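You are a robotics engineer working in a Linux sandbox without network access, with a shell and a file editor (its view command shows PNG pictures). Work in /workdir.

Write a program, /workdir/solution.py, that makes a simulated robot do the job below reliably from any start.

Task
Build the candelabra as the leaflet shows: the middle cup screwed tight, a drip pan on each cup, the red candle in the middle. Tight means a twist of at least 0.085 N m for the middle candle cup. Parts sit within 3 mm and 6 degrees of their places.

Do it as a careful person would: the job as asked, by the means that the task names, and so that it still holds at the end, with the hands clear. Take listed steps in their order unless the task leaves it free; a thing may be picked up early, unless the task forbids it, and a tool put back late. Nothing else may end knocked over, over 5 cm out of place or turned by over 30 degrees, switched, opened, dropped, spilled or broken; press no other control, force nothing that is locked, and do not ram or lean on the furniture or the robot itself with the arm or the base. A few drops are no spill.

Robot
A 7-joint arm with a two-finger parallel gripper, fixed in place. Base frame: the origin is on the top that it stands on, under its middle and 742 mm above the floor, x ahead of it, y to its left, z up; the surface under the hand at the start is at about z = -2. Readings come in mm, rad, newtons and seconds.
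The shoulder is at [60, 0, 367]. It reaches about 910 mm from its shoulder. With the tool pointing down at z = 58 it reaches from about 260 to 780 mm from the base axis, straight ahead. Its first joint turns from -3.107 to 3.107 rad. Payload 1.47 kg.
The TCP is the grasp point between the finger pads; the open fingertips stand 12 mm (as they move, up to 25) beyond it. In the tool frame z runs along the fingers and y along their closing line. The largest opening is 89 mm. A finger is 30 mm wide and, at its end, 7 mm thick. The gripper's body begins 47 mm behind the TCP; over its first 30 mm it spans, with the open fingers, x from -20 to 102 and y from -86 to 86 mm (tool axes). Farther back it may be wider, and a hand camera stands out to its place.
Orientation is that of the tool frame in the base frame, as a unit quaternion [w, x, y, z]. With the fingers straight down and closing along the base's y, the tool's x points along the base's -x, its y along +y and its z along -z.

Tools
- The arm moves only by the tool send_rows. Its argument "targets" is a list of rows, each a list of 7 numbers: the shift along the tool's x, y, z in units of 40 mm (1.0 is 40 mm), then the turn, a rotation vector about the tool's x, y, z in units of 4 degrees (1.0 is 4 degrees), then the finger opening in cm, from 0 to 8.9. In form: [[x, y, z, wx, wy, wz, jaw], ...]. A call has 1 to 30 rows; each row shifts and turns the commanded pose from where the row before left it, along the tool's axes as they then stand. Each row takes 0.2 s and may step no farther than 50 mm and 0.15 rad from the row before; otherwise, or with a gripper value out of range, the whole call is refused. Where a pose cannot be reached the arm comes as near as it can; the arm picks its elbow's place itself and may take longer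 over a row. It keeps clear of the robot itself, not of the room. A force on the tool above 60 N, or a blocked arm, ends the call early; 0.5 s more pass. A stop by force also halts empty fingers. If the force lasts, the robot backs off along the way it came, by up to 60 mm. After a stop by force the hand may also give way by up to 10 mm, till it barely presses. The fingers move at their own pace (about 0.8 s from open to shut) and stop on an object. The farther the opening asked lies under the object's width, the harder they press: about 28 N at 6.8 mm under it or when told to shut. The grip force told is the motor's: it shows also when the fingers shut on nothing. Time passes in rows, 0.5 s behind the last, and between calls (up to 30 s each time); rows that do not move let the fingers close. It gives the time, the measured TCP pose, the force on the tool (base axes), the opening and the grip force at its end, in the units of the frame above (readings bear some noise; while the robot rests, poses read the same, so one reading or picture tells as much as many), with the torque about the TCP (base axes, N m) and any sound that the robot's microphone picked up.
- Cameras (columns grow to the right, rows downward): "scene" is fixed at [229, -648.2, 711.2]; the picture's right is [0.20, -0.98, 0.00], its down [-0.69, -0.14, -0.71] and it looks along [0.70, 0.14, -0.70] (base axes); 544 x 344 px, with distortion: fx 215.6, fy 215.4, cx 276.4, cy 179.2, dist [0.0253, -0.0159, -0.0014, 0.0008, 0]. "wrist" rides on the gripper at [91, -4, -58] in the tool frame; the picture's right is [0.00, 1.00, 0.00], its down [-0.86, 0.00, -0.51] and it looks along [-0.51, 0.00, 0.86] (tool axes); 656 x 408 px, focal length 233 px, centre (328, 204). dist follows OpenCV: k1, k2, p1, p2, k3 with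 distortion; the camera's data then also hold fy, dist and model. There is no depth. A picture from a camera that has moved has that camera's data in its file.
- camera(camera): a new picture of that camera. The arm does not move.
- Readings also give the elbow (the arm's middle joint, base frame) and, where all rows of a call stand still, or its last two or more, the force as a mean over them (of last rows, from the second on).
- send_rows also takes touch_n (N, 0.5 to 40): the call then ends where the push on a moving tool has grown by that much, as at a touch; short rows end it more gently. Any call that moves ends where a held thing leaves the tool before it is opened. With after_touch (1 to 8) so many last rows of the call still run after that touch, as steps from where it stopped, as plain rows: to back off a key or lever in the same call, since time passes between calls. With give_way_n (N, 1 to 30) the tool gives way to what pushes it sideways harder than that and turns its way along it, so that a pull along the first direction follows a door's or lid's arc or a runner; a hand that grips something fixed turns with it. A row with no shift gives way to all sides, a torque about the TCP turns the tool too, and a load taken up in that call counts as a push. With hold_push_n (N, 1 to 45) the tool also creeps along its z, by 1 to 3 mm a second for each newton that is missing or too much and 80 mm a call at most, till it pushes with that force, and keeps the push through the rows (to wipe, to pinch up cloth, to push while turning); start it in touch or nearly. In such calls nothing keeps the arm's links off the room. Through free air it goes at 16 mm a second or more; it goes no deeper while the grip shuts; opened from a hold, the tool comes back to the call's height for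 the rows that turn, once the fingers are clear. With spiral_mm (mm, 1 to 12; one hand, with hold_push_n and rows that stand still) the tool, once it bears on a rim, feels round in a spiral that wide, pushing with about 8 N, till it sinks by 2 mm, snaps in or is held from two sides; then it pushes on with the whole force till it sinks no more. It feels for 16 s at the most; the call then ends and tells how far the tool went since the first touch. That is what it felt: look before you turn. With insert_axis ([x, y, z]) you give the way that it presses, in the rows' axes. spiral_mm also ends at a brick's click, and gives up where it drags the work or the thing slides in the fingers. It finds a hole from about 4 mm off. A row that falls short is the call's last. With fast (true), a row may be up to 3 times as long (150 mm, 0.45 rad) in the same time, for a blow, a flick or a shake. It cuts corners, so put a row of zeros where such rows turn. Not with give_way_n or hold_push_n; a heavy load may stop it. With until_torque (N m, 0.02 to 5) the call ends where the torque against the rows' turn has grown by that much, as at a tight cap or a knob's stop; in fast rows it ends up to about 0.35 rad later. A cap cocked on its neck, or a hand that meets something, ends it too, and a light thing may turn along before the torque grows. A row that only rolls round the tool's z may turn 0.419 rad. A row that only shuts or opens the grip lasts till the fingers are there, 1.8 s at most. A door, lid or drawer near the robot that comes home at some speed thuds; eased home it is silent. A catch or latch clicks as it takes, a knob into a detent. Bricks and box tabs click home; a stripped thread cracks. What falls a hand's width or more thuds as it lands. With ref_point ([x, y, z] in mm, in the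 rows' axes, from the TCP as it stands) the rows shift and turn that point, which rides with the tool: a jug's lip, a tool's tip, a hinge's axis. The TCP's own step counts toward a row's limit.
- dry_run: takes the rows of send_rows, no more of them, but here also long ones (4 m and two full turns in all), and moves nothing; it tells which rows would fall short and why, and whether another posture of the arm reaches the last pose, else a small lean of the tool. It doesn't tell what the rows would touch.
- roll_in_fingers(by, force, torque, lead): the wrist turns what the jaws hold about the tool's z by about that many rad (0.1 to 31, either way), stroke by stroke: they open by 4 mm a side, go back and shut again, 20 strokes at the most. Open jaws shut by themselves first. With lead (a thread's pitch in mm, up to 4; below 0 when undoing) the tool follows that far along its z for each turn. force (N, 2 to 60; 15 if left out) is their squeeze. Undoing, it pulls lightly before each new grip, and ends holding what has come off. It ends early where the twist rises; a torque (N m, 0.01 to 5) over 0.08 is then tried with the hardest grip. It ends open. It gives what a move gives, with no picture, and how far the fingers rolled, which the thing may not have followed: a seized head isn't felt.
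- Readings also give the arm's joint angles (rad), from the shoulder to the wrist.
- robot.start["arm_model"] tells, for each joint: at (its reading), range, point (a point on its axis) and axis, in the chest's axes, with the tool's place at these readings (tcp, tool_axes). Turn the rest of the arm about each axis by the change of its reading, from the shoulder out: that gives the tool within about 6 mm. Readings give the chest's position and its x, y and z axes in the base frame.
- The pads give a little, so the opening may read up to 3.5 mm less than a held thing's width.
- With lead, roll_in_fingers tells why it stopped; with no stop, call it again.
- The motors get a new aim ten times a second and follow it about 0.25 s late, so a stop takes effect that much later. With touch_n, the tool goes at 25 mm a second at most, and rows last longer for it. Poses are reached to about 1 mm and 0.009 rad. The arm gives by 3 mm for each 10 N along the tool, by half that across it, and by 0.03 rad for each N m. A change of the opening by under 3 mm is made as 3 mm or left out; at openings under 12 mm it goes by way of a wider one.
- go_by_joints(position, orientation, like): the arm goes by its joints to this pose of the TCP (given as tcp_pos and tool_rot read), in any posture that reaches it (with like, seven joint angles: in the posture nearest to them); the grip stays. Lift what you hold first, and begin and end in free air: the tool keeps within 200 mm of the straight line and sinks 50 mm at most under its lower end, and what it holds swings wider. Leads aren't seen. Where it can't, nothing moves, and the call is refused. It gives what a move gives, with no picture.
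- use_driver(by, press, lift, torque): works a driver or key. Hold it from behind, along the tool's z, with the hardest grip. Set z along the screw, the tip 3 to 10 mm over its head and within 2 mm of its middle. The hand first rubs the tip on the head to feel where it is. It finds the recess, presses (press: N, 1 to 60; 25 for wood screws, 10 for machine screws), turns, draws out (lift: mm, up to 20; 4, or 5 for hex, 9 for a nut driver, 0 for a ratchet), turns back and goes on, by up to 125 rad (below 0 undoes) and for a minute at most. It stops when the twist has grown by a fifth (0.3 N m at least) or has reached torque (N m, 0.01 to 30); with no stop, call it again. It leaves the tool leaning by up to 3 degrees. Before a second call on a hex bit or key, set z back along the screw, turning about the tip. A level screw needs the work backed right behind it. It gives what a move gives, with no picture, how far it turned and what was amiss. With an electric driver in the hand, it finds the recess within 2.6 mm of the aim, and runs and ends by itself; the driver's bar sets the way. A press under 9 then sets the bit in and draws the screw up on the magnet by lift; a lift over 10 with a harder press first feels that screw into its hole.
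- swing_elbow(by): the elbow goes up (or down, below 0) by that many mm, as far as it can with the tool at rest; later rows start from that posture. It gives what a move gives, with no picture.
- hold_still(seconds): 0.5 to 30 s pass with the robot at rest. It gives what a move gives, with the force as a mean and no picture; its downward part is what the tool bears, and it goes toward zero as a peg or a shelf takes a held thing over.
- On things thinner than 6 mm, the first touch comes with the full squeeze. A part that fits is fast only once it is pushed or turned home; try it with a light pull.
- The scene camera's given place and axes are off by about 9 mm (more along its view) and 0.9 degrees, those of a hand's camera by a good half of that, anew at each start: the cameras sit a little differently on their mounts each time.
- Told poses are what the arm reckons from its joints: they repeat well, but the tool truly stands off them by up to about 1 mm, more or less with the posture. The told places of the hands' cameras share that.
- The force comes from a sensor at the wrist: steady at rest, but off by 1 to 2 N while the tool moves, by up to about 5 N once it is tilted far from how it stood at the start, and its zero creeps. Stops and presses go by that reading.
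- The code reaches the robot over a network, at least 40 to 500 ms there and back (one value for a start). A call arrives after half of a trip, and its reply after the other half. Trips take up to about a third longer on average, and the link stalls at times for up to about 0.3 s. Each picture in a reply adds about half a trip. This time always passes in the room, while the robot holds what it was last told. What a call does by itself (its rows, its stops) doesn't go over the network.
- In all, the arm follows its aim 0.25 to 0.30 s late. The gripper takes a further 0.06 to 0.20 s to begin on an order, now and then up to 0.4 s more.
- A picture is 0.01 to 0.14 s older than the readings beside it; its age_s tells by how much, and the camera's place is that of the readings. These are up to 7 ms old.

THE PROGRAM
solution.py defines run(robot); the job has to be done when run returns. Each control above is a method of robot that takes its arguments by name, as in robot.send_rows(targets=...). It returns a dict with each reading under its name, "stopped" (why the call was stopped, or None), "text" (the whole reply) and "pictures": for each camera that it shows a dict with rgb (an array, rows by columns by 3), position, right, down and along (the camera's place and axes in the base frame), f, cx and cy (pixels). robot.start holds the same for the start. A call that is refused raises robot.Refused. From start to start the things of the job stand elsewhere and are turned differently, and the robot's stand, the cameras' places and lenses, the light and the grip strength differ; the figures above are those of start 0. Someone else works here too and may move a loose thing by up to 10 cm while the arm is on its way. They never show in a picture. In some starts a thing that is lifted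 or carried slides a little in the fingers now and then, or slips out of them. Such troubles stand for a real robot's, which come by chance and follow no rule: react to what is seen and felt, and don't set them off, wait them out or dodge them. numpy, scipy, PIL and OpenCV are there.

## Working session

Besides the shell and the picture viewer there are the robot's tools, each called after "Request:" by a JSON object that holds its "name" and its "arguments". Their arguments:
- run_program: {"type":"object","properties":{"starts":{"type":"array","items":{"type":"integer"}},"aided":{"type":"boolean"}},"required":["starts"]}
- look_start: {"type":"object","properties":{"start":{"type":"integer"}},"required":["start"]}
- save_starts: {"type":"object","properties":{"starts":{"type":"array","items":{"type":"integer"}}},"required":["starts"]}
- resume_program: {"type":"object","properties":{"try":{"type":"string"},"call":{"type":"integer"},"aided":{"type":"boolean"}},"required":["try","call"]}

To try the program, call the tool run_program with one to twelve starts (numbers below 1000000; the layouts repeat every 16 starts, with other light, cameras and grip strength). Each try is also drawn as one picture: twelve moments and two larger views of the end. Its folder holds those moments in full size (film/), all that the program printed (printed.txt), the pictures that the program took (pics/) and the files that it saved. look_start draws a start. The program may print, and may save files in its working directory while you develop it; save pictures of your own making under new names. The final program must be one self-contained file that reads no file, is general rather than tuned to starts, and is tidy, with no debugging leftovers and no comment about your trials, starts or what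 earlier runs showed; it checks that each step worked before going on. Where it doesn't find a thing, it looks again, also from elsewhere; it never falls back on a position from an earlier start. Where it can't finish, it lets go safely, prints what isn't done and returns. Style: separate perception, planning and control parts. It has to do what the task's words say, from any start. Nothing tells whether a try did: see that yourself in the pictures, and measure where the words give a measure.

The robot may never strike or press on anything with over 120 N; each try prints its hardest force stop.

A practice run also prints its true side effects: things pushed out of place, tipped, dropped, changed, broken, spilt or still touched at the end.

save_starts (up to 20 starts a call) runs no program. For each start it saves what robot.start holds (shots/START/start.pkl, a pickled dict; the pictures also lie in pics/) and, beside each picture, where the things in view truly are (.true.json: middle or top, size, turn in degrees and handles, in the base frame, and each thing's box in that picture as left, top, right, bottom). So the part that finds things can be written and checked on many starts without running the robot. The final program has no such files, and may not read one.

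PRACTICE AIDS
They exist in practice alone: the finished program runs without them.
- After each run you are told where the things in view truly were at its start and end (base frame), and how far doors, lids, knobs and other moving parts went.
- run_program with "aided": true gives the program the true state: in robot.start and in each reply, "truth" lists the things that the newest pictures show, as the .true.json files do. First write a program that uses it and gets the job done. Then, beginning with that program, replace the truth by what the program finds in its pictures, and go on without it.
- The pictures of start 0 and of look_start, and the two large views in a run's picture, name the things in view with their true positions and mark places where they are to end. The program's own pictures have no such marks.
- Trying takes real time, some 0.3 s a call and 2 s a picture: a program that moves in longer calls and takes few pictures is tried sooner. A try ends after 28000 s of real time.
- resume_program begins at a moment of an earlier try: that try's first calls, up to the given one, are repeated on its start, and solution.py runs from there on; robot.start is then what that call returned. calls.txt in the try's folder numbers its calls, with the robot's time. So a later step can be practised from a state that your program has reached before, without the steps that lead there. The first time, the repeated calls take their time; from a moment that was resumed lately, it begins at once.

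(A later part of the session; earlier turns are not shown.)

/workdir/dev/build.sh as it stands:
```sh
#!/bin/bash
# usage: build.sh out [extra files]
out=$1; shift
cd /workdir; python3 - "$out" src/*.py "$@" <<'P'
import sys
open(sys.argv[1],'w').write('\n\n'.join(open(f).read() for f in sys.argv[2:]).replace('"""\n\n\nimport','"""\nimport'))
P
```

```bash
cd /workdir && cat src/50_manipulator.py src/54_handler.py src/56_builder.py; grep -n "STAND" src/*.py; cat dev/rp.py
```

```text
# =====================================================================================
# Control
# =====================================================================================

class Setback(Exception):
    """A step did not work; it may on another try, after another look at this place."""

    def __init__(self, message, place=None):
        super().__init__(message)
        self.place = place


class Impasse(Exception):
    """The job cannot be finished."""


class Manipulator:
    """Moves the arm and the fingers, in true poses, and knows what they hold."""

    GUARD = 4.0

    def __init__(self, robot, planner, calibration):
        self.robot, self.planner, self.calibration = robot, planner, calibration
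        self.kinematics = planner.kinematics
        self.jaw, self.hold = 89.0, None
        self.take(robot.start)

    def take(self, reading, aim=None):
        """Takes in a reading; true if the move ran to its end."""
        self.reading = reading
        self.joints, self.opening = np.array(reading["joint angles"]), reading["gripper_width"]
        self.force, self.twist = np.array(reading["ft_force"]), reading["torque"][2]
        self.told = told_tool(reading)
        self.told_aim = aim if aim is not None and np.less(gap(aim, self.told), (4, 0.03)).all() else self.told
        if self.hold and self.opening < self.hold.width - 5:
            name, self.hold = self.hold.part.shape.name, None
            raise Setback(f"the {name} left the fingers", self.told[:3, 3])
        return not reading.get("stopped")

    @property
    def correction(self):
        return self.calibration.correction(self.joints[None])[0]

    @property
    def tool(self):
        return self.correction @ self.told

    @property
    def aim(self):
        return self.correction @ self.told_aim

    @property
    def held(self):
        return self.hold.body(self.tool)

    @property
    def balls(self):
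        hand = hand_balls(round(self.opening))
        return np.vstack([hand, body_balls(self.hold.part)]) if self.hold else hand

    def tool_for(self, pose):
        """Where the tool has to be for the held part to have this pose."""
        return pose @ inverse(self.hold.part.pose)

    def send(self, poses, **options):
        """Sends told poses as rows; after a stop the aim is the point of their line that the tool got to."""
        line = np.concatenate([[self.told_aim], poses])
        steps = inverse(line[:-1]) @ poses
        rows = np.c_[steps[:, :3, 3] / 40, np.degrees(rotvec_of(steps)) / 4, np.full(len(steps), self.jaw / 10)]
        reading = self.robot.send_rows(targets=rows.tolist(), **options)
        if not reading.get("stopped"):
            return self.take(reading, poses[-1]) and gap(poses[-1], self.told)[0] < 4
        passed = np.concatenate([line_path(a, b, 0.25) for a, b in zip(line, poses)])
        return self.take(reading, passed[norm(passed[:, :3, 3] - reading["tcp_pos"], axis=1).argmin()])

    def follow(self, poses, **options):
        """Goes through the poses, one in each row; false if it was stopped on the way."""
        poses = inverse(self.correction) @ poses
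        return all(self.send(poses[first:first + 30], **options) for first in range(0, len(poses), 30))

    def move(self, pose, step=15.0, **options):
        return self.follow(line_path(self.aim, pose, step), **options)

    def move_by(self, offset, step=15.0, **options):
        return self.move(shift(offset) @ self.aim, step, **options)

    def rest(self):
        """Lets the tool settle; it then stands within half a step of the controller from its aim."""
        reading = self.robot.hold_still(seconds=0.5)
        lag = inverse(told_tool(reading)) @ self.told_aim
        lag = shift(lag[:3, 3].clip(-0.5, 0.5)) @ turn(rotvec_of(lag).clip(-0.0045, 0.0045))
        self.take(reading, told_tool(reading) @ lag)

    def set_jaw(self, opening):
        self.jaw = float(np.clip(opening, 0, 89))
        self.follow(self.aim[None])

    def twist_by(self, angle):
        """Turns the tool about its own axis."""
        self.follow(self.aim @ turn(np.outer(np.linspace(0, angle, 2 + int(abs(angle) / 0.13))[1:], Z)))

    def roll(self, lead, torque):
        """Turns what is between the fingers along a thread (back, with a negative lead); an open hand first winds up.

        Returns how far along the thread that should have taken it, and why it was stopped, if it was.
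        """
        if not self.hold:
            self.twist_by(-np.sign(lead) - self.joints[6])
        self.hold = None
        reading = self.robot.roll_in_fingers(by=15 if lead > 0 else -15, force=20, torque=torque, lead=float(lead))
        self.take(reading)
        return reading["fingers rolled"] * lead / (2 * np.pi), reading["stopped"] or ""

    def swing_leg(self, posture, halvings=2):
        """One leg of a swing. If the robot refuses it, it is halved, and at last followed gently by rows."""
        pose = self.kinematics.forward(posture[None])[0]
        x, y, z, w = Rotation.from_matrix(pose[:3, :3]).as_quat().tolist()
        try:
            reading = self.robot.go_by_joints(position=pose[:3, 3].tolist(), orientation=[w, x, y, z],
                                              like=posture.tolist())
        except self.robot.Refused:
            if halvings:
                return all(self.swing_leg(end, halvings - 1) for end in ((self.joints + posture) / 2, posture))
            poses = self.kinematics.forward(self.kinematics.between(self.joints, posture))
            return self.follow(poses, touch_n=2 * self.GUARD)
        return self.take(reading)

    def swing_to(self, joints):
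        """Goes straight through joint space; false if it was stopped."""
        legs = int(np.ceil(abs(joints - self.joints)[:4].max() / 1.1 + 1e-9))
        return all(self.swing_leg(posture) for posture in np.linspace(self.joints, joints, legs + 1)[1:])

    def travel(self, postures):
        """Goes to the first of these postures to which there is a way: briskly above all things, then gently down."""
        space, floor = self.planner.space(), self.planner.scene.skyline
        for goal in postures[:6]:
            if route := space.route(self.joints, goal, self.balls, floor):
                break
        else:
            raise Setback("there is no free way for the arm")
        if not all(self.swing_to(posture) for posture in route if posture is not self.joints):
            raise Setback("the arm was stopped on its way", self.told[:3, 3])
        if route[1] is not goal:
            above, descent = self.aim, self.kinematics.forward(self.kinematics.between(route[1], goal)[1:])
            if not self.follow(descent, touch_n=self.GUARD):
                self.planner.shunned.append(self.kinematics.forward(goal[None])[0])
                self.move(above)
                raise Setback("the hand met something", above[:3, 3])

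    def climb(self, level):
        """Takes the whole hand up above this level."""
        posture = self.planner.space().climb(self.joints, self.balls, level)
        if posture is None or not self.swing_to(posture):
            self.move_by(max(level + 30 - self.tool[2, 3], 0) * Z, 10, touch_n=2 * self.GUARD)

    def travel_to(self, pose, way):
        """Goes to the far end of a straight way that leads away from this pose."""
        near, _ = self.kinematics.solve(pose[None])
        far, reached = self.kinematics.solve(shift(way) @ pose[None], near)
        try:
            self.travel(far[reached])
        except Setback:
            self.planner.shunned.append(pose)
            raise

    def view(self):
        self.rest()
        view = View(self.robot.camera(camera="wrist")["pictures"]["wrist"], self.joints, self.opening)
        self.calibration.told_mounts.append(inverse(self.told) @ view.told)
        self.calibration.place(view)
        return view
def ring_of_nudges(radius, count):
    """Sideways shifts all round, those along the part's x axis first."""
    return list(shift(radius * heading(np.array(sorted(wrap(np.arange(count) * 2 * np.pi / count), key=abs)))))


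class Handler:
    """The things that the hand does with a part."""

    LIGHT, GENTLE, FIRM, SNAGGED = 1.5, 2.8, 6.0, 11.0
    SQUEEZE = 9.0
    SHIFTS = ring_of_nudges(1.2, 6) + ring_of_nudges(2.5, 8)
    TWISTS = list(turn(np.outer(rad([3, -3, 6, -6, 9, -9]), Z)))
    WIGGLES = [*turn(rad(2) * np.array([Y, -Y, X, -X, Z, -Z])), *ring_of_nudges(0.8, 4)]

    def __init__(self, observer):
        self.observer, self.arm = observer, observer.arm
        self.planner, self.scene = observer.planner, observer.scene
        self.last_put_down = None

    def grasp(self, part, pick):
        """Takes the part and lifts it clear."""
        arm, scene = self.arm, self.scene
        tool, manner = pick.pose @ pick.grasp, pick.manner
        way = open_way(tool, manner.way, manner.lengthwise)
        width = part.scale * pick.grip.width
        arm.set_jaw(width + manner.room)
        arm.travel_to(tool, way)
        try:
            for share in (0.5, 0):
                if not scene.still_there(part, [self.observer.view()]):
                    raise Setback(f"the {part.shape.name} was moved", part.middle)
                if not arm.move(shift(share * way) @ tool, 4, touch_n=arm.GUARD):
                    raise Setback("the hand met something", part.middle)
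            arm.set_jaw(width - self.SQUEEZE)
            if not -4 < arm.opening - width < 3:
                arm.set_jaw(width + manner.room)
                raise Setback(f"the fingers missed the {part.shape.name}", part.middle)
        except Setback:
            self.planner.shunned.append(tool)
            arm.move(shift(way) @ tool, 10)
            raise
        scene.replace(part, None)
        arm.hold = Hold(part.at(inverse(arm.tool) @ pick.pose), pick.grip)
        if not arm.move_by(manner.way, 4, touch_n=self.SNAGGED):
            self.planner.shunned.append(tool)
            arm.move(tool, 4, touch_n=2 * self.SNAGGED)
            self.release(scene.replace(None, part), width, Planner.HOVER)
            raise Setback(f"the {part.shape.name} does not come free", part.middle)
        self.observer.view()

    def release(self, part, width, height):
        """Opens the fingers and takes them off a part that they hold at this width."""
        self.arm.hold = None
        self.arm.set_jaw(width + FINGER_ROOM)
        self.arm.move_by(self.planner.way_off(part, self.arm.tool, width, height), 10)

    def height_over(self, pose):
        return self.arm.held.position[2] - pose[2, 3]

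    def hover(self, pose, height, most_lean):
        """Brings the held part to this height over a pose, unless it was seen to lean by more than so much."""
        arm, name = self.arm, self.arm.held.shape.name
        tool = shift(height * Z) @ arm.tool_for(pose)
        if gap(tool, arm.tool)[1] > rad(22) or angle_between(arm.held.axis, pose[:3, 2]) > most_lean:
            raise Setback(f"the {name} has turned in the fingers")
        if not arm.move(tool, 5, touch_n=self.GENTLE):
            raise Setback(f"the {name} met something above its place", pose[:3, 3])

    def lower(self, pose, gates, force, below=10):
        """Lowers the held part to a pose, slowly near these heights, until it bears; returns its height."""
        heights = [self.height_over(pose)]
        while heights[-1] > -below:
            clear = min(abs(heights[-1] - gate + 1) for gate in [*gates, 0])
            heights.append(heights[-1] - np.clip((clear - 3) / 2, 0.6, 3))
        self.arm.follow(shift(np.outer(heights, Z)) @ self.arm.tool_for(pose), touch_n=force)
        return self.height_over(pose)

    def put_down(self):
        """Sets the held part down at a free place on the table."""
        arm = self.arm
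        pose = self.planner.resting_place(arm.hold, arm.tool, arm.joints)
        if pose is None:
            raise Setback(f"there is no room to put the {arm.held.shape.name} down")
        arm.travel_to(arm.tool_for(pose), Planner.HOVER * Z)
        self.observer.view()
        self.hover(pose, Planner.HOVER - 5, rad(12))
        height = self.lower(pose, [], self.LIGHT, 20)
        if height < -19 or height > 8 and arm.hold.certain:
            self.planner.shunned.append(arm.tool_for(pose))
            arm.move(shift(Planner.HOVER * Z) @ arm.tool_for(pose))
            raise Setback("the part did not come to bear on the table", pose[:3, 3])
        self.last_put_down = self.scene.replace(None, arm.held)
        self.release(arm.held, arm.hold.width, Planner.HOVER)

    def line_up(self, seat, spin, height):
        """Looks at the seat and at the held part, and brings the part to this height over it; returns its goal."""
        if not self.scene.follow_seat(seat, [self.observer.view()]):
            raise Setback("the candelabra is not where it was")
        if not self.arm.hold.certain:
            raise Setback(f"the {seat.shape.name} cannot be made out between the fingers")
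        pose = self.scene.seat_pose(seat) @ spin
        self.hover(pose, height, rad(5))
        return pose

    def slide_on(self, pose, gates, home):
        """Lowers the part until it is home or on a rim; where it binds, gives way to the side and wiggles it.

        An arm is pushed but gently until its tenon is well inside the socket, or it would swivel in the fingers.
        """
        hanging, delicate = self.arm.force, self.arm.held.shape is ARM
        allowed = (0, 2, 4) if delicate else (1, 3, 7)
        height, pushes = self.lower(pose, gates, self.LIGHT), 0
        for wiggle in [np.eye(4)] * 3 + self.WIGGLES:
            on_rim, shallow = any(abs(height - gates - 1) < 2.1), any(abs(height - gates + 1.5) < 4.6)
            if height < home or pushes >= allowed[0 if on_rim else 1 if shallow else 2]:
                break
            sideways = (self.arm.force - hanging) * [1, 1, 0]
            pose = shift(0.6 * unit(sideways) * (norm(sideways) > 0.9)) @ pose
            force = self.GENTLE if shallow and delicate else self.FIRM
            before, height = height, self.lower(pose @ wiggle, gates, force)
            pushes = pushes + 1 if before - height < 3 else 0
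        return height

    def feel_in(self, seat, spin):
        """Lowers the held part into its seat; where it catches on a rim, lifts it and tries again close by."""
        arm, gates = self.arm, self.scene.foot.scale * np.array(seat.gates)
        height, home = gates[0], gates[0] - 4 if seat.shape is CUP else 1.8
        unseen_slide = 5.0 * (seat.shape in CANDLES)
        self.line_up(seat, spin, height + 10)
        for nudge in [np.eye(4)] * 2 + self.TWISTS * (seat.shape is HUB) + self.SHIFTS:
            pose = self.line_up(seat, spin @ nudge, height + 3)
            height = self.slide_on(pose, gates, home)
            if height < home + unseen_slide:
                in_place = self.scene.follow_work([self.observer.view()])
                if not (in_place and arm.hold.certain and -9 < self.height_over(pose) < home + unseen_slide + 1.5):
                    raise Setback(f"the {seat.shape.name} does not bear on its seat")
                return
            gates += 0.5 * (height + 0.3 - gates) * (abs(height - gates - 1) < 2.1)
            height = min(gates[gates > height - 1], default=height)
            arm.move_by((height + 3 - self.height_over(pose)) * Z, 5)
        raise Setback(f"the {seat.name} does not go in")

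    def tighten(self, width):
        """Turns the cup on degree by degree, measuring the twist at rest.

        True once that is far above what is asked, or has long stayed above it, as when the foot turns along.
        """
        arm, twists = self.arm, np.zeros(36)
        arm.rest()
        slack = arm.twist
        arm.set_jaw(width - self.SQUEEZE)
        for step in range(len(twists)):
            arm.twist_by(rad(1))
            twists[step] = arm.twist - slack
            if tight := twists[step] >= 2.5 * TIGHT or (twists >= 1.15 * TIGHT).sum() >= 18:
                break
        arm.set_jaw(width + FINGER_ROOM)
        return tight

    def screwed_home(self, seat, to_go):
        """Whether the cup is down on the collar, by a look and by the way that the turns made leave to go."""
        scene, views = self.scene, [self.observer.view()]
        scene.follow_work(views)
        cup = scene.part_over(seat, views, 0.5)
        scene.work_lost = True
        return (scene.misfit(seat, cup) if cup else 1.5) < (2 if to_go < 2.5 else 1)

    def screw(self, seat):
        """Runs the held cup down its thread and tightens it. If it does not come home, it is taken off again."""
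        arm, scene = self.arm, self.scene
        hold, lead, to_go = arm.hold, scene.foot.scale * THREAD_PITCH, self.height_over(scene.seat_pose(seat))
        scene.work_lost = True
        for _ in range(6):
            advance, stop = arm.roll(lead, 1.25 * TIGHT)
            arm.set_jaw(hold.width + FINGER_ROOM)
            to_go -= advance
            if (stop or to_go < 0) and self.tighten(hold.width):
                if self.screwed_home(seat, to_go):
                    return
                break
        for _ in range(5):
            if "come off" in arm.roll(-lead, 5 * TIGHT)[1]:
                arm.set_jaw(hold.width - self.SQUEEZE)
                arm.hold = hold
                raise Setback("the middle cup did not screw home")
            arm.set_jaw(hold.width + FINGER_ROOM)
        raise Impasse("the middle cup can neither be screwed home nor taken off again")

    def insert(self, seats):
        """Puts the held part into one of the seats and lets go; false if none of them can be reached.

        A part that does not go in is lifted off again, unless it sticks fast; then it is left there to be looked at.
        """
        arm, scene, goals = self.arm, self.scene, self.planner.seat_goals(seats)
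        cost, goal, spin = self.planner.placing(arm.hold, goals, arm.joints)
        if not np.isfinite(cost):
            return False
        seat, hold = seats[goal], arm.hold
        arm.travel_to(arm.tool_for(scene.seat_pose(seat) @ spin), goals.height * Z)
        above = arm.aim
        try:
            self.feel_in(seat, spin)
            if seat.shape is CUP:
                self.screw(seat)
        except Setback:
            self.planner.shunned.append(stuck := arm.aim)
            if arm.move_by((above - stuck)[2, 3] * Z, 5, touch_n=self.SNAGGED) or not arm.hold:
                raise
            arm.move(stuck, 4, touch_n=2 * self.SNAGGED)
            if seat.shape is CUP:
                self.screw(seat)
        part = hold.part.at(scene.seat_pose(seat) @ spin)
        self.release(part, hold.width, goals.height)
        scene.mounted[seat] = part
        if seat.shape is not CUP:
            scene.unchecked.append(seat)
        return True
class Builder:
    """Decides what is to be done next, until the candelabra is built."""

    PATIENCE = 45
    INSPECTED_BEFORE = [step for step in STEPS if step[0].shape in CANDLES] + [[]]

    def __init__(self, robot):
        kinematics = Kinematics(robot.start)
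        self.scene = Scene()
        self.planner = Planner(kinematics, self.scene)
        self.arm = Manipulator(robot, self.planner, Calibration(kinematics))
        self.observer = Observer(self.arm)
        self.handler = Handler(self.observer)
        self.doubts, self.fetches, self.insertions_left = [], 0, 0
        self.clearings, self.inspected, self.reported = Counter(), False, set()

    def fetch(self, parts, seats):
        """Takes one of the parts, the most hemmed in first, to put it into one of the seats or else aside."""
        parts, latest = sorted(parts, key=self.planner.room_beside_arms), self.handler.last_put_down
        part = latest if latest in parts else parts[self.fetches // 2 % len(parts)]
        self.fetches, self.inspected = self.fetches + 1, False
        part = self.observer.inspect(part)
        part = self.scene.replace(part, self.planner.squared_up(part))
        pick = self.planner.choose_pick(part, seats, self.fetches)
        if not pick:
            raise Setback(f"there is no way to take the {part.shape.name}")
        self.insertions_left = 3 if pick.goals.seats else 0
        self.handler.grasp(part, pick)

    def deliver(self, seats):
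        """Puts the held part into a seat or, failing that, down on the table."""
        self.insertions_left -= 1
        ready = self.insertions_left >= 0 and self.arm.hold.certain and self.arm.held.shape is seats[0].shape
        if not (ready and self.handler.insert(seats)):
            self.handler.put_down()

    def advance(self):
        """Does the next thing that is due; false if there is none."""
        scene, observer, seats = self.scene, self.observer, self.scene.open_seats()
        if scene.work_lost:
            observer.find_work()
        elif self.doubts:
            observer.review(self.doubts.pop())
        elif scene.unchecked:
            observer.confirm(scene.unchecked[0])
        elif not (self.inspected or self.arm.hold) and seats in self.INSPECTED_BEFORE:
            observer.inspect_work()
            self.inspected = True
        elif not seats:
            return False
        elif not scene.work_measured:
            observer.measure_work()
        elif self.arm.hold:
            self.deliver(seats)
        elif scene.missing() and observer.hints or not scene.lying(seats[0].shape):
            observer.search()
        elif self.clearings[seats[0].shape] < 8 and (in_the_way := self.planner.under_arms(seats[0].shape)):
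            self.clearings[seats[0].shape] += 1
            self.fetch(in_the_way, [])
            self.fetches = 0
        else:
            self.fetch(scene.lying(seats[0].shape), seats)
        return True

    def attempt(self, step):
        """Takes a step and returns its result; after a setback, says so, notes where to look and returns true."""
        try:
            return step()
        except (Setback, self.arm.robot.Refused) as setback:
            if str(setback) not in self.reported:
                print(f"Trying again: {setback}.")
            self.reported.add(str(setback))
            if (place := getattr(setback, "place", None)) is not None:
                self.doubts.append(place)
            return True

    def build(self):
        self.observer.survey()
        most, idle = 0, 0
        while self.attempt(self.advance):
            idle += 1
            if len(self.scene.mounted) > most and not self.scene.unchecked:
                most, idle, self.fetches, self.reported = len(self.scene.mounted), 0, 0, set()
            if idle > self.PATIENCE:
                raise Impasse("too many tries have failed")

    def withdraw(self):
        """Sets down what the hand still holds and takes the hand clear."""
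        for _ in range(4):
            if self.arm.hold:
                self.attempt(self.handler.put_down)
        self.attempt(lambda: self.arm.climb(self.scene.skyline + 120))


def run(robot):
    builder = Builder(robot)
    try:
        builder.build()
        print("The candelabra is built, and each part was seen to sit in its place.")
    except Exception as trouble:
        undone = [seat.name for seat in SEATS if seat not in builder.scene.mounted or seat in builder.scene.unchecked]
        print(f"Stopped: {trouble}. Not done: {', '.join(undone) or 'the last inspection'}.")
    if builder.scene.foot:
        builder.withdraw()
src/22_parts.py:100:STAND = Body(Shape("robot's stand", [
src/36_scene.py:5:        self.screens, self.clutter, self.loose = [STAND], [], []
src/52_observer.py:65:            scene.screens = [STAND, *find_leaflets(self.calibration.feature_points(views), views)]
from tools import *
import json,glob
lib.log=lambda *a:0
class Replay:
    """Rebuilds views and a scene from a run's own pictures."""
    def __init__(s,run):
        s.run=run;st=start(int(run.split('start')[1]));s.K=Kinematics(st);s.cal=Calibration(s.K)
        s.nums=sorted(int(os.path.basename(f).split('_')[0]) for f in glob.glob(f'/workdir/runs/{run}/pics/*_wrist.png'))
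        s.cal.told_mounts=[inverse(told_tool(s.first()))@s.raw(0).told]
    def first(s): return pickle.load(open(f"/workdir/shots/{s.run.split('start')[1]}/start.pkl",'rb'))
    def raw(s,n,opening=88.8):
        f=f'/workdir/runs/{s.run}/pics/{n:03d}_wrist';j=json.load(open(f+'.json'));j['rgb']=cv2.imread(f+'.png')[:,:,::-1].copy();return View(j,None,opening)
    def view(s,n,opening=62):
        v=s.raw(n,opening);v.number=n;v.joints=s.K.solve((v.told@inverse(s.cal.told_mount))[None])[0][0];s.cal.place(v)
        if hasattr(s,'colour'): v.set_table_colour(s.colour)
        return v
    def survey(s,fresh=False):
        c=f'/workdir/dev/rp_{s.run}.pkl'
        if os.path.exists(c) and not fresh: s.cal.errors,s.colour,S=undump(c);return S
        V=[s.view(n,88.8) for n in s.nums[1:19]];s.cal.solve(V);V=V[:12];S=Scene()
        S.screens=[STAND,*find_leaflets(s.cal.feature_points(V),V)];S.foot=find_foot(V,S.screens);s.colour=table_colour_round(S.foot,V)
        for v in V: v.set_table_colour(s.colour)
        S.rack=find_rack(V,S.foot,S.screens);S.search(V,S.foot.position,500);S.clutter=find_clutter(V,S.foot,S.screens,S.bodies(S.screens));S.mark_tabletop()
        dump((s.cal.errors,s.colour,S),c);return S
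    def built(s,nums,steps=6):
        S=s.survey()
        for seat in [x for st in STEPS[:steps] for x in st]:
            S.mounted[seat]=Body(seat.shape,S.seat_pose(seat),S.foot.scale);S.loose=[b for b in S.loose if b.shape is not seat.shape]
        if nums: print('found',S.find_work([s.view(n) for n in nums]),S.foot.position)
        return S
```

```bash
cd /workdir && cat src/36_scene.py src/52_observer.py; ls -d tries/04* 2>/dev/null | head -20; ls
```

```text
class Scene:
    """What is known about the things on the table."""

    def __init__(self):
        self.screens, self.clutter, self.loose = [STAND], [], []
        self.foot = self.rack = self.block = self.tabletop = None
        self.mounted, self.unchecked = {}, []
        self.work_lost = self.work_measured = False

    @property
    def table(self):
        return self.foot.position[2] if self.foot else 0.0

    @property
    def work(self):
        """The candelabra as far as it is built."""
        return compound("candelabra", [self.foot, *self.mounted.values()], self.foot.pose)

    @property
    def skyline(self):
        """The height of the tallest thing that could be shifted about."""
        return self.work.surface[:, 2].max()

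    def bodies(self, without=()):
        known = [*self.screens, self.foot, self.rack, self.block, *self.mounted.values(), *self.loose]
        return [body for body in known if body and body not in without]

    def obstacles(self, without=()):
        return self.bodies(without) + self.clutter

    def near(self, point, without=()):
        """The bodies that may hide something at this point."""
        return [body for body in self.bodies(without) if norm(body.middle - point) < body.radius + 130]

    def mark_tabletop(self):
        """Takes the area between the robot and the things on the table to be table."""
        things = [body for body in (self.foot, self.rack, self.block) if body]
        corners = [body.point(grid(*zip(*body.shape.bounds)) * 0.7) for body in things]
        self.tabletop = Delaunay(np.vstack([ORIGIN, *corners, *[body.middle for body in self.loose]])[:, :2])

    def on_table(self, points):
        return self.tabletop.find_simplex(points[:, :2]) >= 0

    def seat_pose(self, seat):
        carrier = self.mounted.get(seat.carrier, self.foot)
        return carrier.pose @ frame(seat.place[:3, :3], self.foot.scale * seat.place[:3, 3])

    def lying(self, shape):
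        return [body for body in self.loose if body.shape is shape]

    def missing(self):
        """The shapes of which fewer lie about than are still needed."""
        needed = Counter(seat.shape for seat in SEATS if seat not in self.mounted)
        return list(needed - Counter(body.shape for body in self.loose))

    def move_work(self, pose):
        change = pose @ inverse(self.foot.pose)
        self.foot = self.foot.at(pose)
        self.mounted = {seat: body.at(change @ body.pose) for seat, body in self.mounted.items()}

    def measure_work(self, views):
        """Takes up how the foot's stem is turned or, once that is covered, how the bare arms hang."""
        if len(self.mounted) < 2:
            self.foot = refine_foot(self.foot, views, list(self.mounted.values()))
            self.loose = [Body(body.shape, body.pose, self.foot.scale) for body in self.loose]
        carriers = [seat.carrier for seat in self.mounted]
        for seat, part in self.mounted.items():
            if seat.shape is ARM and seat not in carriers:
                self.mounted[seat] = self.part_over(seat, views) or part
        self.work_measured = True

    def follow_seat(self, seat, views):
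        """Takes up small shifts of the candelabra and of the part that has the seat; false if they are gone."""
        if not self.follow_work(views):
            return False
        if seat.carrier:
            carrier = self.mounted[seat.carrier]
            rocks = seat.carrier.shape is HUB and len(views) > 1
            prior = leeway(1, 1) if rocks else leeway((1, 1, 0.1), (0.2, 0.2, 1))
            self.mounted[seat.carrier] = fit(carrier, views, prior, self.near(carrier.middle, [carrier]), (3, 1.5))
        return True

    def part_over(self, seat, views, freedom=2.0):
        """The part that was put into the seat, where the views show it: in the seat or above it; else None."""
        part = self.mounted.get(seat) or Body(seat.shape, self.seat_pose(seat), self.foot.scale)
        others, prior = self.near(part.middle, [part]), leeway((freedom, freedom, 2), freedom)
        tries = [fit(part.at(shift(height * Z) @ part.pose), views, prior, others, (4, 2, 1.5, 1.5))
                 for height in np.arange(0, seat.gates[0] + 3, 5)]
        return likeliest(tries, views, others, 0.45)

    def misfit(self, seat, part):
        """How far a part is from its seat, where 1 is four fifths of what the task allows."""
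        seated = part.at(self.seat_pose(seat))
        return max(norm(part.middle - seated.middle) / 2.4, angle_between(part.axis, seated.axis) / rad(4.8))

    def distance_from_arms(self, points):
        """How far the points are, seen from above, from where the arms are or will be."""
        arms = [Body(ARM, self.seat_pose(seat), self.foot.scale) for seat in SEATS if seat.shape is ARM]
        return cKDTree(np.vstack([arm.surface[:, :2] for arm in arms])).query(points[..., :2])[0]

    def open_seats(self):
        return next((seats for step in STEPS if (seats := [seat for seat in step if seat not in self.mounted])), [])

    def follow_work(self, views):
        """Takes up a small shift of the candelabra; false if it is no longer where it was."""
        others = self.near(self.foot.middle, [self.foot, *self.mounted.values()])
        turning = 3 if len(self.mounted) > 1 else 0.3
        work = fit(self.work, views, leeway((3, 3, 0), (0, 0, turning)), others, (5, 2.5, 1.5), self.foot.position)
        agreement = Agreement(work, views, others, 1.5)
        if agreement.share > 0.5:
            self.move_work(work.pose)
        self.work_lost = agreement.share <= 0.5 and agreement.seen >= 30
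        return not self.work_lost

    def find_work(self, views):
        """Finds the candelabra again after it was moved."""
        work, tries = self.work, []
        for spot in dark_discs(views, self.foot.position, 260, self.table, self.screens):
            near = best_views(views, spot + 60 * Z, 3, self.screens)
            for yaw in rad(np.arange(0, 360, 15 if len(self.mounted) > 1 else 360)):
                guess = work.at(frame(work.pose[:3, :3], spot) @ turn(yaw * Z))
                tries.append(fit(guess, near, leeway((10, 10, 0), (0, 0, 10)), self.screens, (8, 4, 2, 1.5), spot))
        work = likeliest(tries, views, self.screens, 0.5)
        if work:
            self.move_work(work.pose)
            self.work_lost = self.work_measured = False
        return work is not None

    def refitted(self, body, views, prior):
        """The body as these views show it; None if it is not there."""
        others = self.near(body.middle, [body])
        fitted = fit(body, views, prior, others, (6, 3, 1.5, 1.5))
        return fitted if Agreement(fitted, views, others, 1.3).share > 0.55 else None

    def replace(self, old, new):
        self.loose = [body for body in self.loose if body is not old] + [new] * (new is not None)
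        return new

    def update(self, part, views, prior):
        return self.replace(part, self.refitted(part, views, prior))

    def still_there(self, body, views):
        """False if the views show that the body is no longer where it was."""
        close = [view for view in views
                 if view.frames(view.project(body.middle), 15) and norm(view.eye - body.middle) < 420]
        agreement = Agreement(body, close, self.near(body.middle, [body]), 2.5)
        return agreement.seen < 40 or agreement.share > 0.45

    def forget_moved(self, views):
        self.loose = [body for body in self.loose if self.still_there(body, views)]

    def dismount(self, seat, part):
        """The seat is empty again and its part, if seen, loose; so is a candle that stands in the way of a pan."""
        later = [other for other in self.mounted
                 if seat.shape is PAN and other.shape in CANDLES and other.carrier is seat.carrier]
        self.loose += [self.mounted.pop(other) for other in later] + [part] * (part is not None)
        del self.mounted[seat]
        self.unchecked = [other for other in self.unchecked if other in self.mounted]

    def adopt_seated(self):
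        """A loose part that is found to sit in its seat counts as mounted."""
        for seat, part in itertools.product(self.open_seats(), self.loose):
            if part.shape is seat.shape is not CUP and self.misfit(seat, part) < 1:
                self.mounted[seat] = part
                self.unchecked.append(seat)
                self.replace(part, None)

    def search(self, views, centre, half):
        """Adds the missing parts that the views show; returns the spots that stay unexplained."""
        identifier = Identifier(views, self.foot, self.screens)
        unexplained = []
        for spot, shapes in coloured_spots(views, centre, half, self.foot, self.screens):
            if set(shapes) & set(self.missing()) and not self.explains(spot):
                body = identifier.identify(spot, shapes, self.bodies(self.screens))
                if body and not self.explains(body.middle):
                    self.loose.append(body)
                else:
                    unexplained.append(spot)
        standing = [body for body in self.loose if body.shape in CANDLES and body.axis[2] > 0.97]
        if not self.block or sum(self.block.distance(candle.position[None])[0] > 0 for candle in standing) > 1:
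            self.block = find_block(standing, views, self.foot, self.screens) or self.block
        return [spot for spot in unexplained if not self.explains(spot)]

    def cluttered(self, spot):
        return any(body.distance(spot[None])[0] < 15 for body in self.clutter)

    def explains(self, spot):
        column = spot - np.outer([0, 10, 20], Z)
        return any(body.distance(column).min() < 12 for body in [*self.loose, *self.mounted.values()])
class Observer:
    """Takes the camera to where it is needed and keeps the scene up to date."""

    SURVEY_HEIGHT = 400.0
    LEFTMOST = 100.0  # the azimuth, in degrees, beyond which the arm comes near the post on its stand

    def __init__(self, arm):
        self.arm, self.planner, self.scene = arm, arm.planner, arm.planner.scene
        self.kinematics, self.calibration = arm.kinematics, arm.calibration
        self.table_colour = None
        self.survey_views, self.hints = [], []

    def view(self):
        """A picture from where the arm stands; it also shows how a held part sits."""
        view, hold = self.arm.view(), self.arm.hold
        if self.table_colour is not None:
            view.set_table_colour(self.table_colour)
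        if hold:
            hold.follow(view, self.scene.near(view.tool[:3, 3]))
            view.hand.append(hold.body(view.tool))
        return view

    def look(self, point, earlier=(), nearest=170):
        """A view of the point from another side than these, past the fingers and what they hold."""
        arm, eyes = self.arm, [view.eye for view in earlier]
        sight = self.calibration.mount @ turn(rad(18 if arm.hold else 8 if arm.opening < 80 else 0) * X)
        arm.travel(self.planner.viewpoints(point, sight, arm.balls, arm.joints, eyes, nearest))
        return self.view()

    def look_round(self, point, count, nearest):
        views = []
        for _ in range(count):
            views.append(self.look(point, views, nearest))
        return views

    def rise(self):
        """Takes the hand up above all things on the table, and away from the robot's own column."""
        position = self.arm.tool[:3, 3]
        outward = max(330 - self.kinematics.radius(position), 0) * heading(self.kinematics.azimuth(position))
        up = max(self.SURVEY_HEIGHT - position[2], 0) * Z
        self.arm.move_by(0.2 * outward + 0.3 * up, 30)
        self.arm.move_by(0.8 * outward + 0.7 * up, 30)

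    def ring(self, radius, lean, azimuths, rolls):
        """Views from high above the table, on an arc round the robot."""
        views = []
        for azimuth, roll in zip(rad(azimuths), itertools.cycle(rad(rolls))):
            position = self.kinematics.shoulder * [1, 1, 0] + radius * heading(azimuth) + self.SURVEY_HEIGHT * Z
            pose = shift(position) @ leaning(azimuth, rad(lean), roll)
            if not self.arm.swing_to(self.kinematics.solve(pose[None])[0][0]):
                break
            views.append(self.view())
        return views

    def overview(self, azimuths):
        return self.ring(420, 8, azimuths, (-15, 15)) + self.ring(630, 28, azimuths[::-1], (50, -50))

    def survey(self):
        """Finds the foot, the parts and all that is in the way."""
        scene, views = self.scene, self.survey_views
        self.rise()
        for arc in ((-60, 80, 6), (-110, self.LEFTMOST, 8), (-160, self.LEFTMOST, 9)):
            views += self.overview(np.linspace(*arc))
            self.calibration.solve(views)
            scene.screens = [STAND, *find_leaflets(self.calibration.feature_points(views), views)]
            scene.foot = find_foot(views, scene.screens)
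            if scene.foot:
                break
        else:
            raise Impasse("the foot is nowhere to be seen")
        self.table_colour = table_colour_round(scene.foot, views)
        for view in views:
            view.set_table_colour(self.table_colour)
        scene.rack = find_rack(views, scene.foot, scene.screens)
        self.hints = scene.search(views, scene.foot.position, 500)
        scene.clutter = find_clutter(views, scene.foot, scene.screens, scene.bodies(scene.screens))
        scene.mark_tabletop()

    def find_work(self):
        for nearest in (360, 440):
            if self.scene.find_work(self.look_round(self.scene.foot.position, 3, nearest)):
                return
        raise Setback("the candelabra is no longer to be found")

    def watch_work(self, height, count, nearest=170):
        """So many close views of the candelabra that all show it in the same place."""
        for _ in range(4):
            views = []
            while len(views) < count and (not views or self.scene.follow_work(views[-1:])):
                views.append(self.look(self.scene.foot.point(height * Z), views, nearest))
            if len(views) == count and self.scene.follow_work(views[-1:]):
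                return views
            self.find_work()
        raise Setback("the candelabra does not stay in place")

    def measure_work(self):
        """Measures the candelabra in close views, which at first also sharpen the calibration."""
        views = self.watch_work(0.8 * STEM_TOP, 6, 160)
        if self.survey_views:
            self.calibration.solve(self.survey_views + views)
            self.survey_views = []
        self.scene.measure_work(views)

    def inspect(self, part):
        """The part as two close views show it."""
        place, views = part.middle, []
        for prior in (leeway((5, 5, 1), 2), leeway(3, 5)):
            views.append(self.look(part.middle, views))
            part = self.scene.update(part, views, prior)
            if not part:
                raise Setback("a part is not where it was", place)
        return part

    def review(self, place):
        """Looks at what has changed round this place."""
        scene = self.scene
        views = self.look_round(np.r_[place[:2], scene.table + 20], 4, 280)
        if scene.follow_work(views):
            scene.forget_moved(views)
            scene.search(views, place, 260)
            scene.adopt_seated()

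    def search(self):
        """Looks for missing parts: closely at a spot that could not be made out, or else all over the table again."""
        scene = self.scene
        self.hints = [spot for spot in self.hints if not scene.explains(spot)]
        if self.hints:
            spot = self.hints[0]
            self.hints = [other for other in self.hints[:8] if norm(other - spot) > 100]
            self.review(spot)
            return
        self.arm.climb(self.SURVEY_HEIGHT - 50)
        middle = np.degrees(self.kinematics.azimuth(scene.foot.position)) + self.planner.random.uniform(-12, 12)
        views = self.overview(np.linspace(middle - 80, min(middle + 80, self.LEFTMOST), 7))
        if scene.follow_work(views):
            scene.forget_moved(views)
            self.hints = [spot for spot in scene.search(views, scene.foot.position, 650) if not scene.cluttered(spot)]

    def confirm(self, seat):
        """Checks from two or more sides that a part sits in its seat; if it does not, it counts as loose again."""
        scene, views = self.scene, []
        place = scene.mounted[seat].middle
        while len(views) < 4:
            views.append(self.look(place, views))
            if not (scene.follow_work(views[-1:]) and scene.follow_seat(seat, views)):
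                return
            part = scene.part_over(seat, views) if len(views) > 1 else None
            if part and scene.misfit(seat, part) < 0.6 + 0.15 * len(views):
                scene.mounted[seat] = part
                scene.unchecked.remove(seat)
                return
        scene.dismount(seat, part)
        raise Setback(f"the {seat.name} does not sit in its place", None if part else place)

    def inspect_work(self):
        """Looks the candelabra over, and notes the pans and candles that need a closer look."""
        scene, views = self.scene, self.watch_work(STUD_TOP, 4, 260)
        for seat in [seat for seat in scene.mounted if seat.shape in (PAN, *CANDLES)]:
            part = scene.follow_seat(seat, views) and scene.part_over(seat, views)
            if not part or scene.misfit(seat, part) > 1.2:
                scene.unchecked.append(seat)
dev
lib.py
old
pics
runs
shots
solution.py
src
start0
```

```bash
cd /workdir && cat dev/t49.py; cat dev/t46.py; cat dev/tools.py; ls runs | tail -30; ls runs/040_start67; cat runs/040_start67/printed.txt; cat runs/040_start78/printed.txt; cat src/40_kinematics.py
```

```text
from rp import *
R=Replay('040_start78');S=R.survey();P=np.array([120,20,20.])
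B=Body(Shape('s',[box((-140,-125,68),(140,217,102),PLAIN),Lathe([(0,0),(115,0),(115,48),(0,48)],PLAIN),Lathe([(0,102),(70,102),(70,280),(100,300),(100,430),(0,430)],PLAIN,shift(60*X))]))
ims=[]
for n in (282,1577,1572,R.nums[3],R.nums[4],R.nums[5]):
    v=R.view(n);im=cv2.resize(v.rgb[:,:,::-1],None,fx=2,fy=2,interpolation=2);im=(255*(im/255.)**.6).astype(np.uint8)
    for p in Outline(v,B,()).pixels: cv2.circle(im,tuple((2*p+1).astype(int)),1,(0,255,255),-1)
    p=(2*v.project(P+50*Z)).astype(int).clip([250,200],[1312-250,816-200]);im=im[p[1]-200:p[1]+200,p[0]-250:p[0]+250].copy();cv2.putText(im,str(n),(4,16),0,.6,(255,0,255),2);ims.append(im)
sheet(ims,3)
from rp import *
RUNS=sorted(os.path.basename(d) for d in glob.glob('/workdir/runs/039_*')+glob.glob('/workdir/runs/040_*'))
def job(run):
    R=Replay(run);S=R.survey();return run,len(S.loose),[x.name for x in S.missing()]
if __name__=='__main__':
    print([x for x in pmap(job,RUNS) if x[1]!=18 or x[2]])
import sys,os,time;sys.path.insert(0,'/workdir/dev')
os.environ['OPENBLAS_NUM_THREADS']='1'
from data import *
from lib import *
import lib
np.set_printoptions(suppress=True,linewidth=170,precision=2)
def start(s): return pickle.load(open(f'/workdir/shots/{s%16}/start.pkl','rb'))
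def rawviews(s,L=None):
    L=L or load(s);cal=Calibration(Kinematics(start(s)));V=[]
    for l in L:
        if 'wrist' not in l[2]['pictures']: continue
        v=View(l[2]['pictures']['wrist'],np.array(l[1]['joint angles']),l[1]['gripper_width']);v.tag=l[0];v.truth=l[2].get('truth')
        cal.told_mounts.append(inverse(told_tool(l[1]))@v.told);V.append(v)
    for v in V: cal.place(v)
    return V,cal
def views(s,L=None):
    V,cal=rawviews(s,L);c=pickle.load(open('/workdir/dev/cal.pkl','rb'))[s];cal.errors=c['errors']
    for v in V: cal.place(v);v.set_table_colour(c['colour'])
    return V
def overlay(v,b,size=440,others=(),half=None,gamma=.8,flip=False):
    bs=b if isinstance(b,list) else [b]
    O=[Outline(v,b,others) for b in bs];px=np.vstack([o.pixels for o in O])
    if not len(px): return np.zeros((size,size,3),np.uint8)
    c=(px.min(0)+px.max(0))/2;h=half or np.ptp(px,axis=0).max()/2+5;k=size/2/h*(-1 if flip else 1)
    im=cv2.warpAffine((255*(v.rgb[:,:,::-1]/255.)**gamma).astype(np.uint8),np.c_[np.eye(2)*k,size/2-k*c],(size,size),flags=cv2.INTER_CUBIC)
    for o in O:
        for p,ct in zip(o.pixels,o.contour): cv2.circle(im,tuple((((p-c)*k+size/2)*16).astype(int)),16,(0,255,0) if ct else (255,255,0),-1,cv2.LINE_AA,4)
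    return im
def whole(v,bs,k=1):
    im=cv2.resize(v.rgb[:,:,::-1],None,fx=k,fy=k,interpolation=cv2.INTER_CUBIC)
    for b in bs:
        if all(s.colour is None for s in b.shape.solids):
            sh=Shape('x',[s.placed(np.eye(4)) for s in b.shape.solids])
            for s in sh.solids: s.colour=PLAIN
            b=Body(sh,b.pose,b.scale)
        o=Outline(v,b,())
        for p in o.pixels: im[int((p[1]+.5)*k),int((p[0]+.5)*k)]=(255,0,0)
    return im
def sheet(ims,n,name='a'):
    ims=list(ims)
    while len(ims)%n: ims.append(ims[0]*0)
    cv2.imwrite(f'/workdir/dev/{name}.png',np.vstack([np.hstack(ims[i:i+n]) for i in range(0,len(ims),n)]))
def pmap(f,xs):
    import multiprocessing as mp
    with mp.Pool(2) as p: return p.map(f,xs,1)
def topdown(S,extra=(),k=.55):
    im=np.full((int(1300*k),int(1100*k),3),255,np.uint8)
    def pts(P,c):
        for p in P: cv2.circle(im,(int((p[0]+100)*k),int((650-p[1])*k)),0,c,-1)
    for b in S.bodies(): pts(b.surface,{ARM:(0,0,0),PAN:(0,160,220),CUP:(255,0,255),GREEN_CANDLE:(0,160,0),RED_CANDLE:(0,0,255),FOOT:(255,0,0)}.get(b.shape,(130,130,130)))
    for c in S.clutter: pts(c.surface,(0,0,255))
    for e in extra: pts(e,(200,200,0))
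    return im
032_start53
032_start54
033_start54
034_start54
037_start53
038_start53
039_start55
039_start56
039_start57
039_start58
039_start59
039_start60
039_start61
039_start62
039_start63
039_start64
039_start65
039_start66
040_start67
040_start68
040_start69
040_start70
040_start72
040_start76
040_start78
040_start82
040_start83
040_start84
040_start85
040_start86
calls.txt
film
film.png
pics
printed.txt
solution.py
Trying again: the drip pan was moved.
Trying again: there is no free way for the arm.
Trying again: there is no free way for the arm.
Trying again: there is no free way for the arm.
Trying again: there is no free way for the arm.
Trying again: there is no way to take the drip pan.
The candelabra is built, and each part was seen to sit in its place.
Trying again: the fingers missed the arm.
Trying again: the arm left the fingers.
Trying again: there is no way to take the drip pan.
Trying again: the drip pan was moved.
Trying again: there is no way to take the drip pan.
Trying again: there is no way to take the drip pan.
Stopped: too many tries have failed. Not done: drip pan on the third arm, green candle on the first arm, green candle on the second arm, green candle on the third arm, green candle on the fourth arm, red candle on the middle cup.
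# =====================================================================================
# Planning
# =====================================================================================

DOWN = turn(np.pi * X)


def leaning(azimuth, lean, roll=0.0):
    """The tool pointing down and leaning outward; at no roll its camera is on the outer side."""
    about = np.multiply.outer
    return turn(about(azimuth, Z)) @ turn(about(lean, -Y)) @ turn(about(roll, Z)) @ DOWN


class Kinematics:
    """The arm's forward and inverse kinematics, for many postures at once."""

    LEVER = 200.0
    STRAIGHTEST_ELBOW = 0.56

    def __init__(self, start):
        model = start["arm_model"]
        chest = frame(np.array(start["chest axes"]).T, start["chest position"])
        self.at = np.array(model["at"])
        self.low, self.high = (np.array(model["range"]) + [0.08, -0.08]).T
        self.low[3] = self.STRAIGHTEST_ELBOW
        self.points = apply(chest, np.array(model["point"]))
        self.axes = unit(np.array(model["axis"]) @ chest[:3, :3].T)
        _, tool_y, tool_z = np.array(model["tool_axes"])
        self.tool = chest @ axes_frame(tool_y, tool_z, model["tcp"])
        self.shoulder = self.points[0]
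        self.skews = np.cross(np.eye(3), self.axes[:, None])

    def azimuth(self, point):
        return yaw_of(point - self.shoulder)

    def radius(self, point):
        return norm((point - self.shoulder)[..., :2], axis=-1)

    def within_reach(self, tools):
        """Whether the wrist, which can circle the tool's axis, can be within an arm's length of the shoulder."""
        wrist = apply(inverse(self.tool), self.points[5])
        to_shoulder = self.shoulder - tools[..., :3, 3]
        along = dot(to_shoulder, tools[..., :3, 2])
        across = np.sqrt(abs(dot(to_shoulder, to_shoulder) - along ** 2))
        length = norm(self.points[[0, 5]] - self.points[3], axis=1).sum()
        return np.hypot(along - wrist[2], across - norm(wrist[:2])) < length - 2

    def links(self, joints):
        """How each link has moved from the model's posture: (7, postures, 4, 4)."""
        moved, result = np.eye(4), []
        for angle, skew, point in zip((joints - self.at).T, self.skews, self.points):
            angle = angle[:, None, None]
            rotation = np.eye(3) + np.sin(angle) * skew + (1 - np.cos(angle)) * (skew @ skew)
            moved = moved @ frame(rotation, point - rotation @ point)
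            result.append(moved)
        return np.array(result)

    def forward(self, joints):
        return self.links(joints)[-1] @ self.tool

    @staticmethod
    def between(start, goal):
        """Postures along a straight way through joint space, some 15 mm of the hand's way apart."""
        return np.linspace(start, goal, 2 + int(abs(goal - start) @ [50, 50, 30, 30, 20, 20, 8]))

    def jacobians(self, links):
        axes = np.einsum("jnab,jb->nja", links[..., :3, :3], self.axes)
        points = np.einsum("jnab,jb->nja", links[..., :3, :], np.c_[self.points, np.ones(7)])
        tcp = (links[-1] @ self.tool)[:, None, :3, 3]
        return np.swapaxes(np.concatenate([np.cross(axes, tcp - points) / self.LEVER, axes], 2), 1, 2)

    def first_guess(self, poses):
        flange = poses[:, :3, 3] - 250 * poses[:, :3, 2]
        joints = np.tile([0, 0.3, 0, 1.8, 0, 0.8, 0], (len(poses), 1))
        joints[:, 0] = self.azimuth(flange)
        rest = inverse(self.forward(joints)) @ poses
        joints[:, 6] = np.arctan2(rest[:, 1, 0] - rest[:, 0, 1], rest[:, 0, 0] + rest[:, 1, 1])
        return joints

    def solve(self, poses, joints=None, rounds=16):
        """Postures with the elbow up that come nearest to the poses, and which of them get there."""
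        joints = self.first_guess(poses) if joints is None else np.broadcast_to(joints, (len(poses), 7))
        for number in range(rounds):
            links = self.links(joints)
            tool, jacobian = links[-1] @ self.tool, self.jacobians(links)
            error = np.c_[(poses - tool)[:, :3, 3] / self.LEVER,
                          np.cross(tool[:, :3, :3], poses[:, :3, :3], axis=1).sum(2) / 2]
            drift = -joints * [0, 0, 0.5, 0, 0.05, 0, 0] * (number < rounds - 5)
            damping = (2e-4 + 0.05 * dot(error, error))[:, None, None] * np.eye(6)
            mobility = jacobian @ np.swapaxes(jacobian, 1, 2) + damping
            effort = np.linalg.solve(mobility, error[..., None] - jacobian @ drift[..., None])
            step = drift + (jacobian * effort).sum(1)
            joints = joints + step / np.maximum(abs(step).max(1, keepdims=True) / 0.5, 1)
            joints[:, 6] = wrap(joints[:, 6])
            joints[:, :6] = joints[:, :6].clip(self.low[:6], self.high[:6])
        return joints, (norm(error, axis=1) < 2e-3) & (abs(joints[:, 6]) < self.high[6])

    def strain(self, joints):
        """How awkward the postures are: near a joint's end, near to losing a direction of motion, or elbow out."""
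        weakest = np.linalg.svd(self.jacobians(self.links(joints)), compute_uv=False)[:, -1]
        room = np.minimum(joints - self.low, self.high - joints)
        twisted = abs(joints) @ [0, 0, 1.5, 0, 0.05, 0, 0.05]
        return ramp(weakest, 0.3, 0.05) ** 2 + (ramp(room, 0.3, 0) ** 2).sum(1) + twisted

    def balls(self, joints):
        """Balls that enclose the elbow, the forearm and the wrist: their centres and radii."""
        links = self.links(joints)
        across = np.array([[-1], [0], [1]])
        elbow = self.points[3] + 35 * across * self.axes[3]
        forearm = self.points[4] - np.outer(np.arange(40, 341, 30), self.axes[4])
        wrist = self.points[5] + 45 * across * self.axes[5]
        centres = np.hstack([apply_each(links[3], np.vstack([elbow, forearm])), apply_each(links[4], wrist)])
        return centres, np.repeat([62, 50, 50], [len(elbow), len(forearm), len(wrist)])
```

```bash
cd /workdir && dev/build.sh dev/lib.py dev/debug.py && cd dev && timeout 300 python3 t49.py; cat pm.py
```

```text
import sys,cv2,numpy as np,glob,os
# usage: pm.py run from to [step] : montage (centre crop) of the program's own pictures
C=not os.environ.get("F");crop=np.s_[110:390,188:468] if C else np.s_[:]
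r,a,b=sys.argv[1],int(sys.argv[2]),int(sys.argv[3]);st=int(sys.argv[4]) if len(sys.argv)>4 else 1
fs=sorted((int(os.path.basename(f).split('_')[0]),f) for f in glob.glob(f'/workdir/runs/{r}/pics/*_wrist.png'))
fs=[x for x in fs if a<=x[0]<=b][::st];n=len(fs);c=4 if n<=12 else 6 if n<=24 else 10;w=1500//c;ims=[]
for k,f in fs:
    im=cv2.resize((255*(cv2.imread(f)[crop]/255.)**.75).astype(np.uint8),(w,w if C else w*408//656),interpolation=cv2.INTER_AREA);cv2.putText(im,str(k),(4,16),0,.6,(255,0,255),2);ims.append(im)
ims+=[ims[0]*0]*(-n%c);cv2.imwrite('/workdir/dev/a.png',np.vstack([np.hstack(ims[i:i+c]) for i in range(0,len(ims),c)]));print(n)
```

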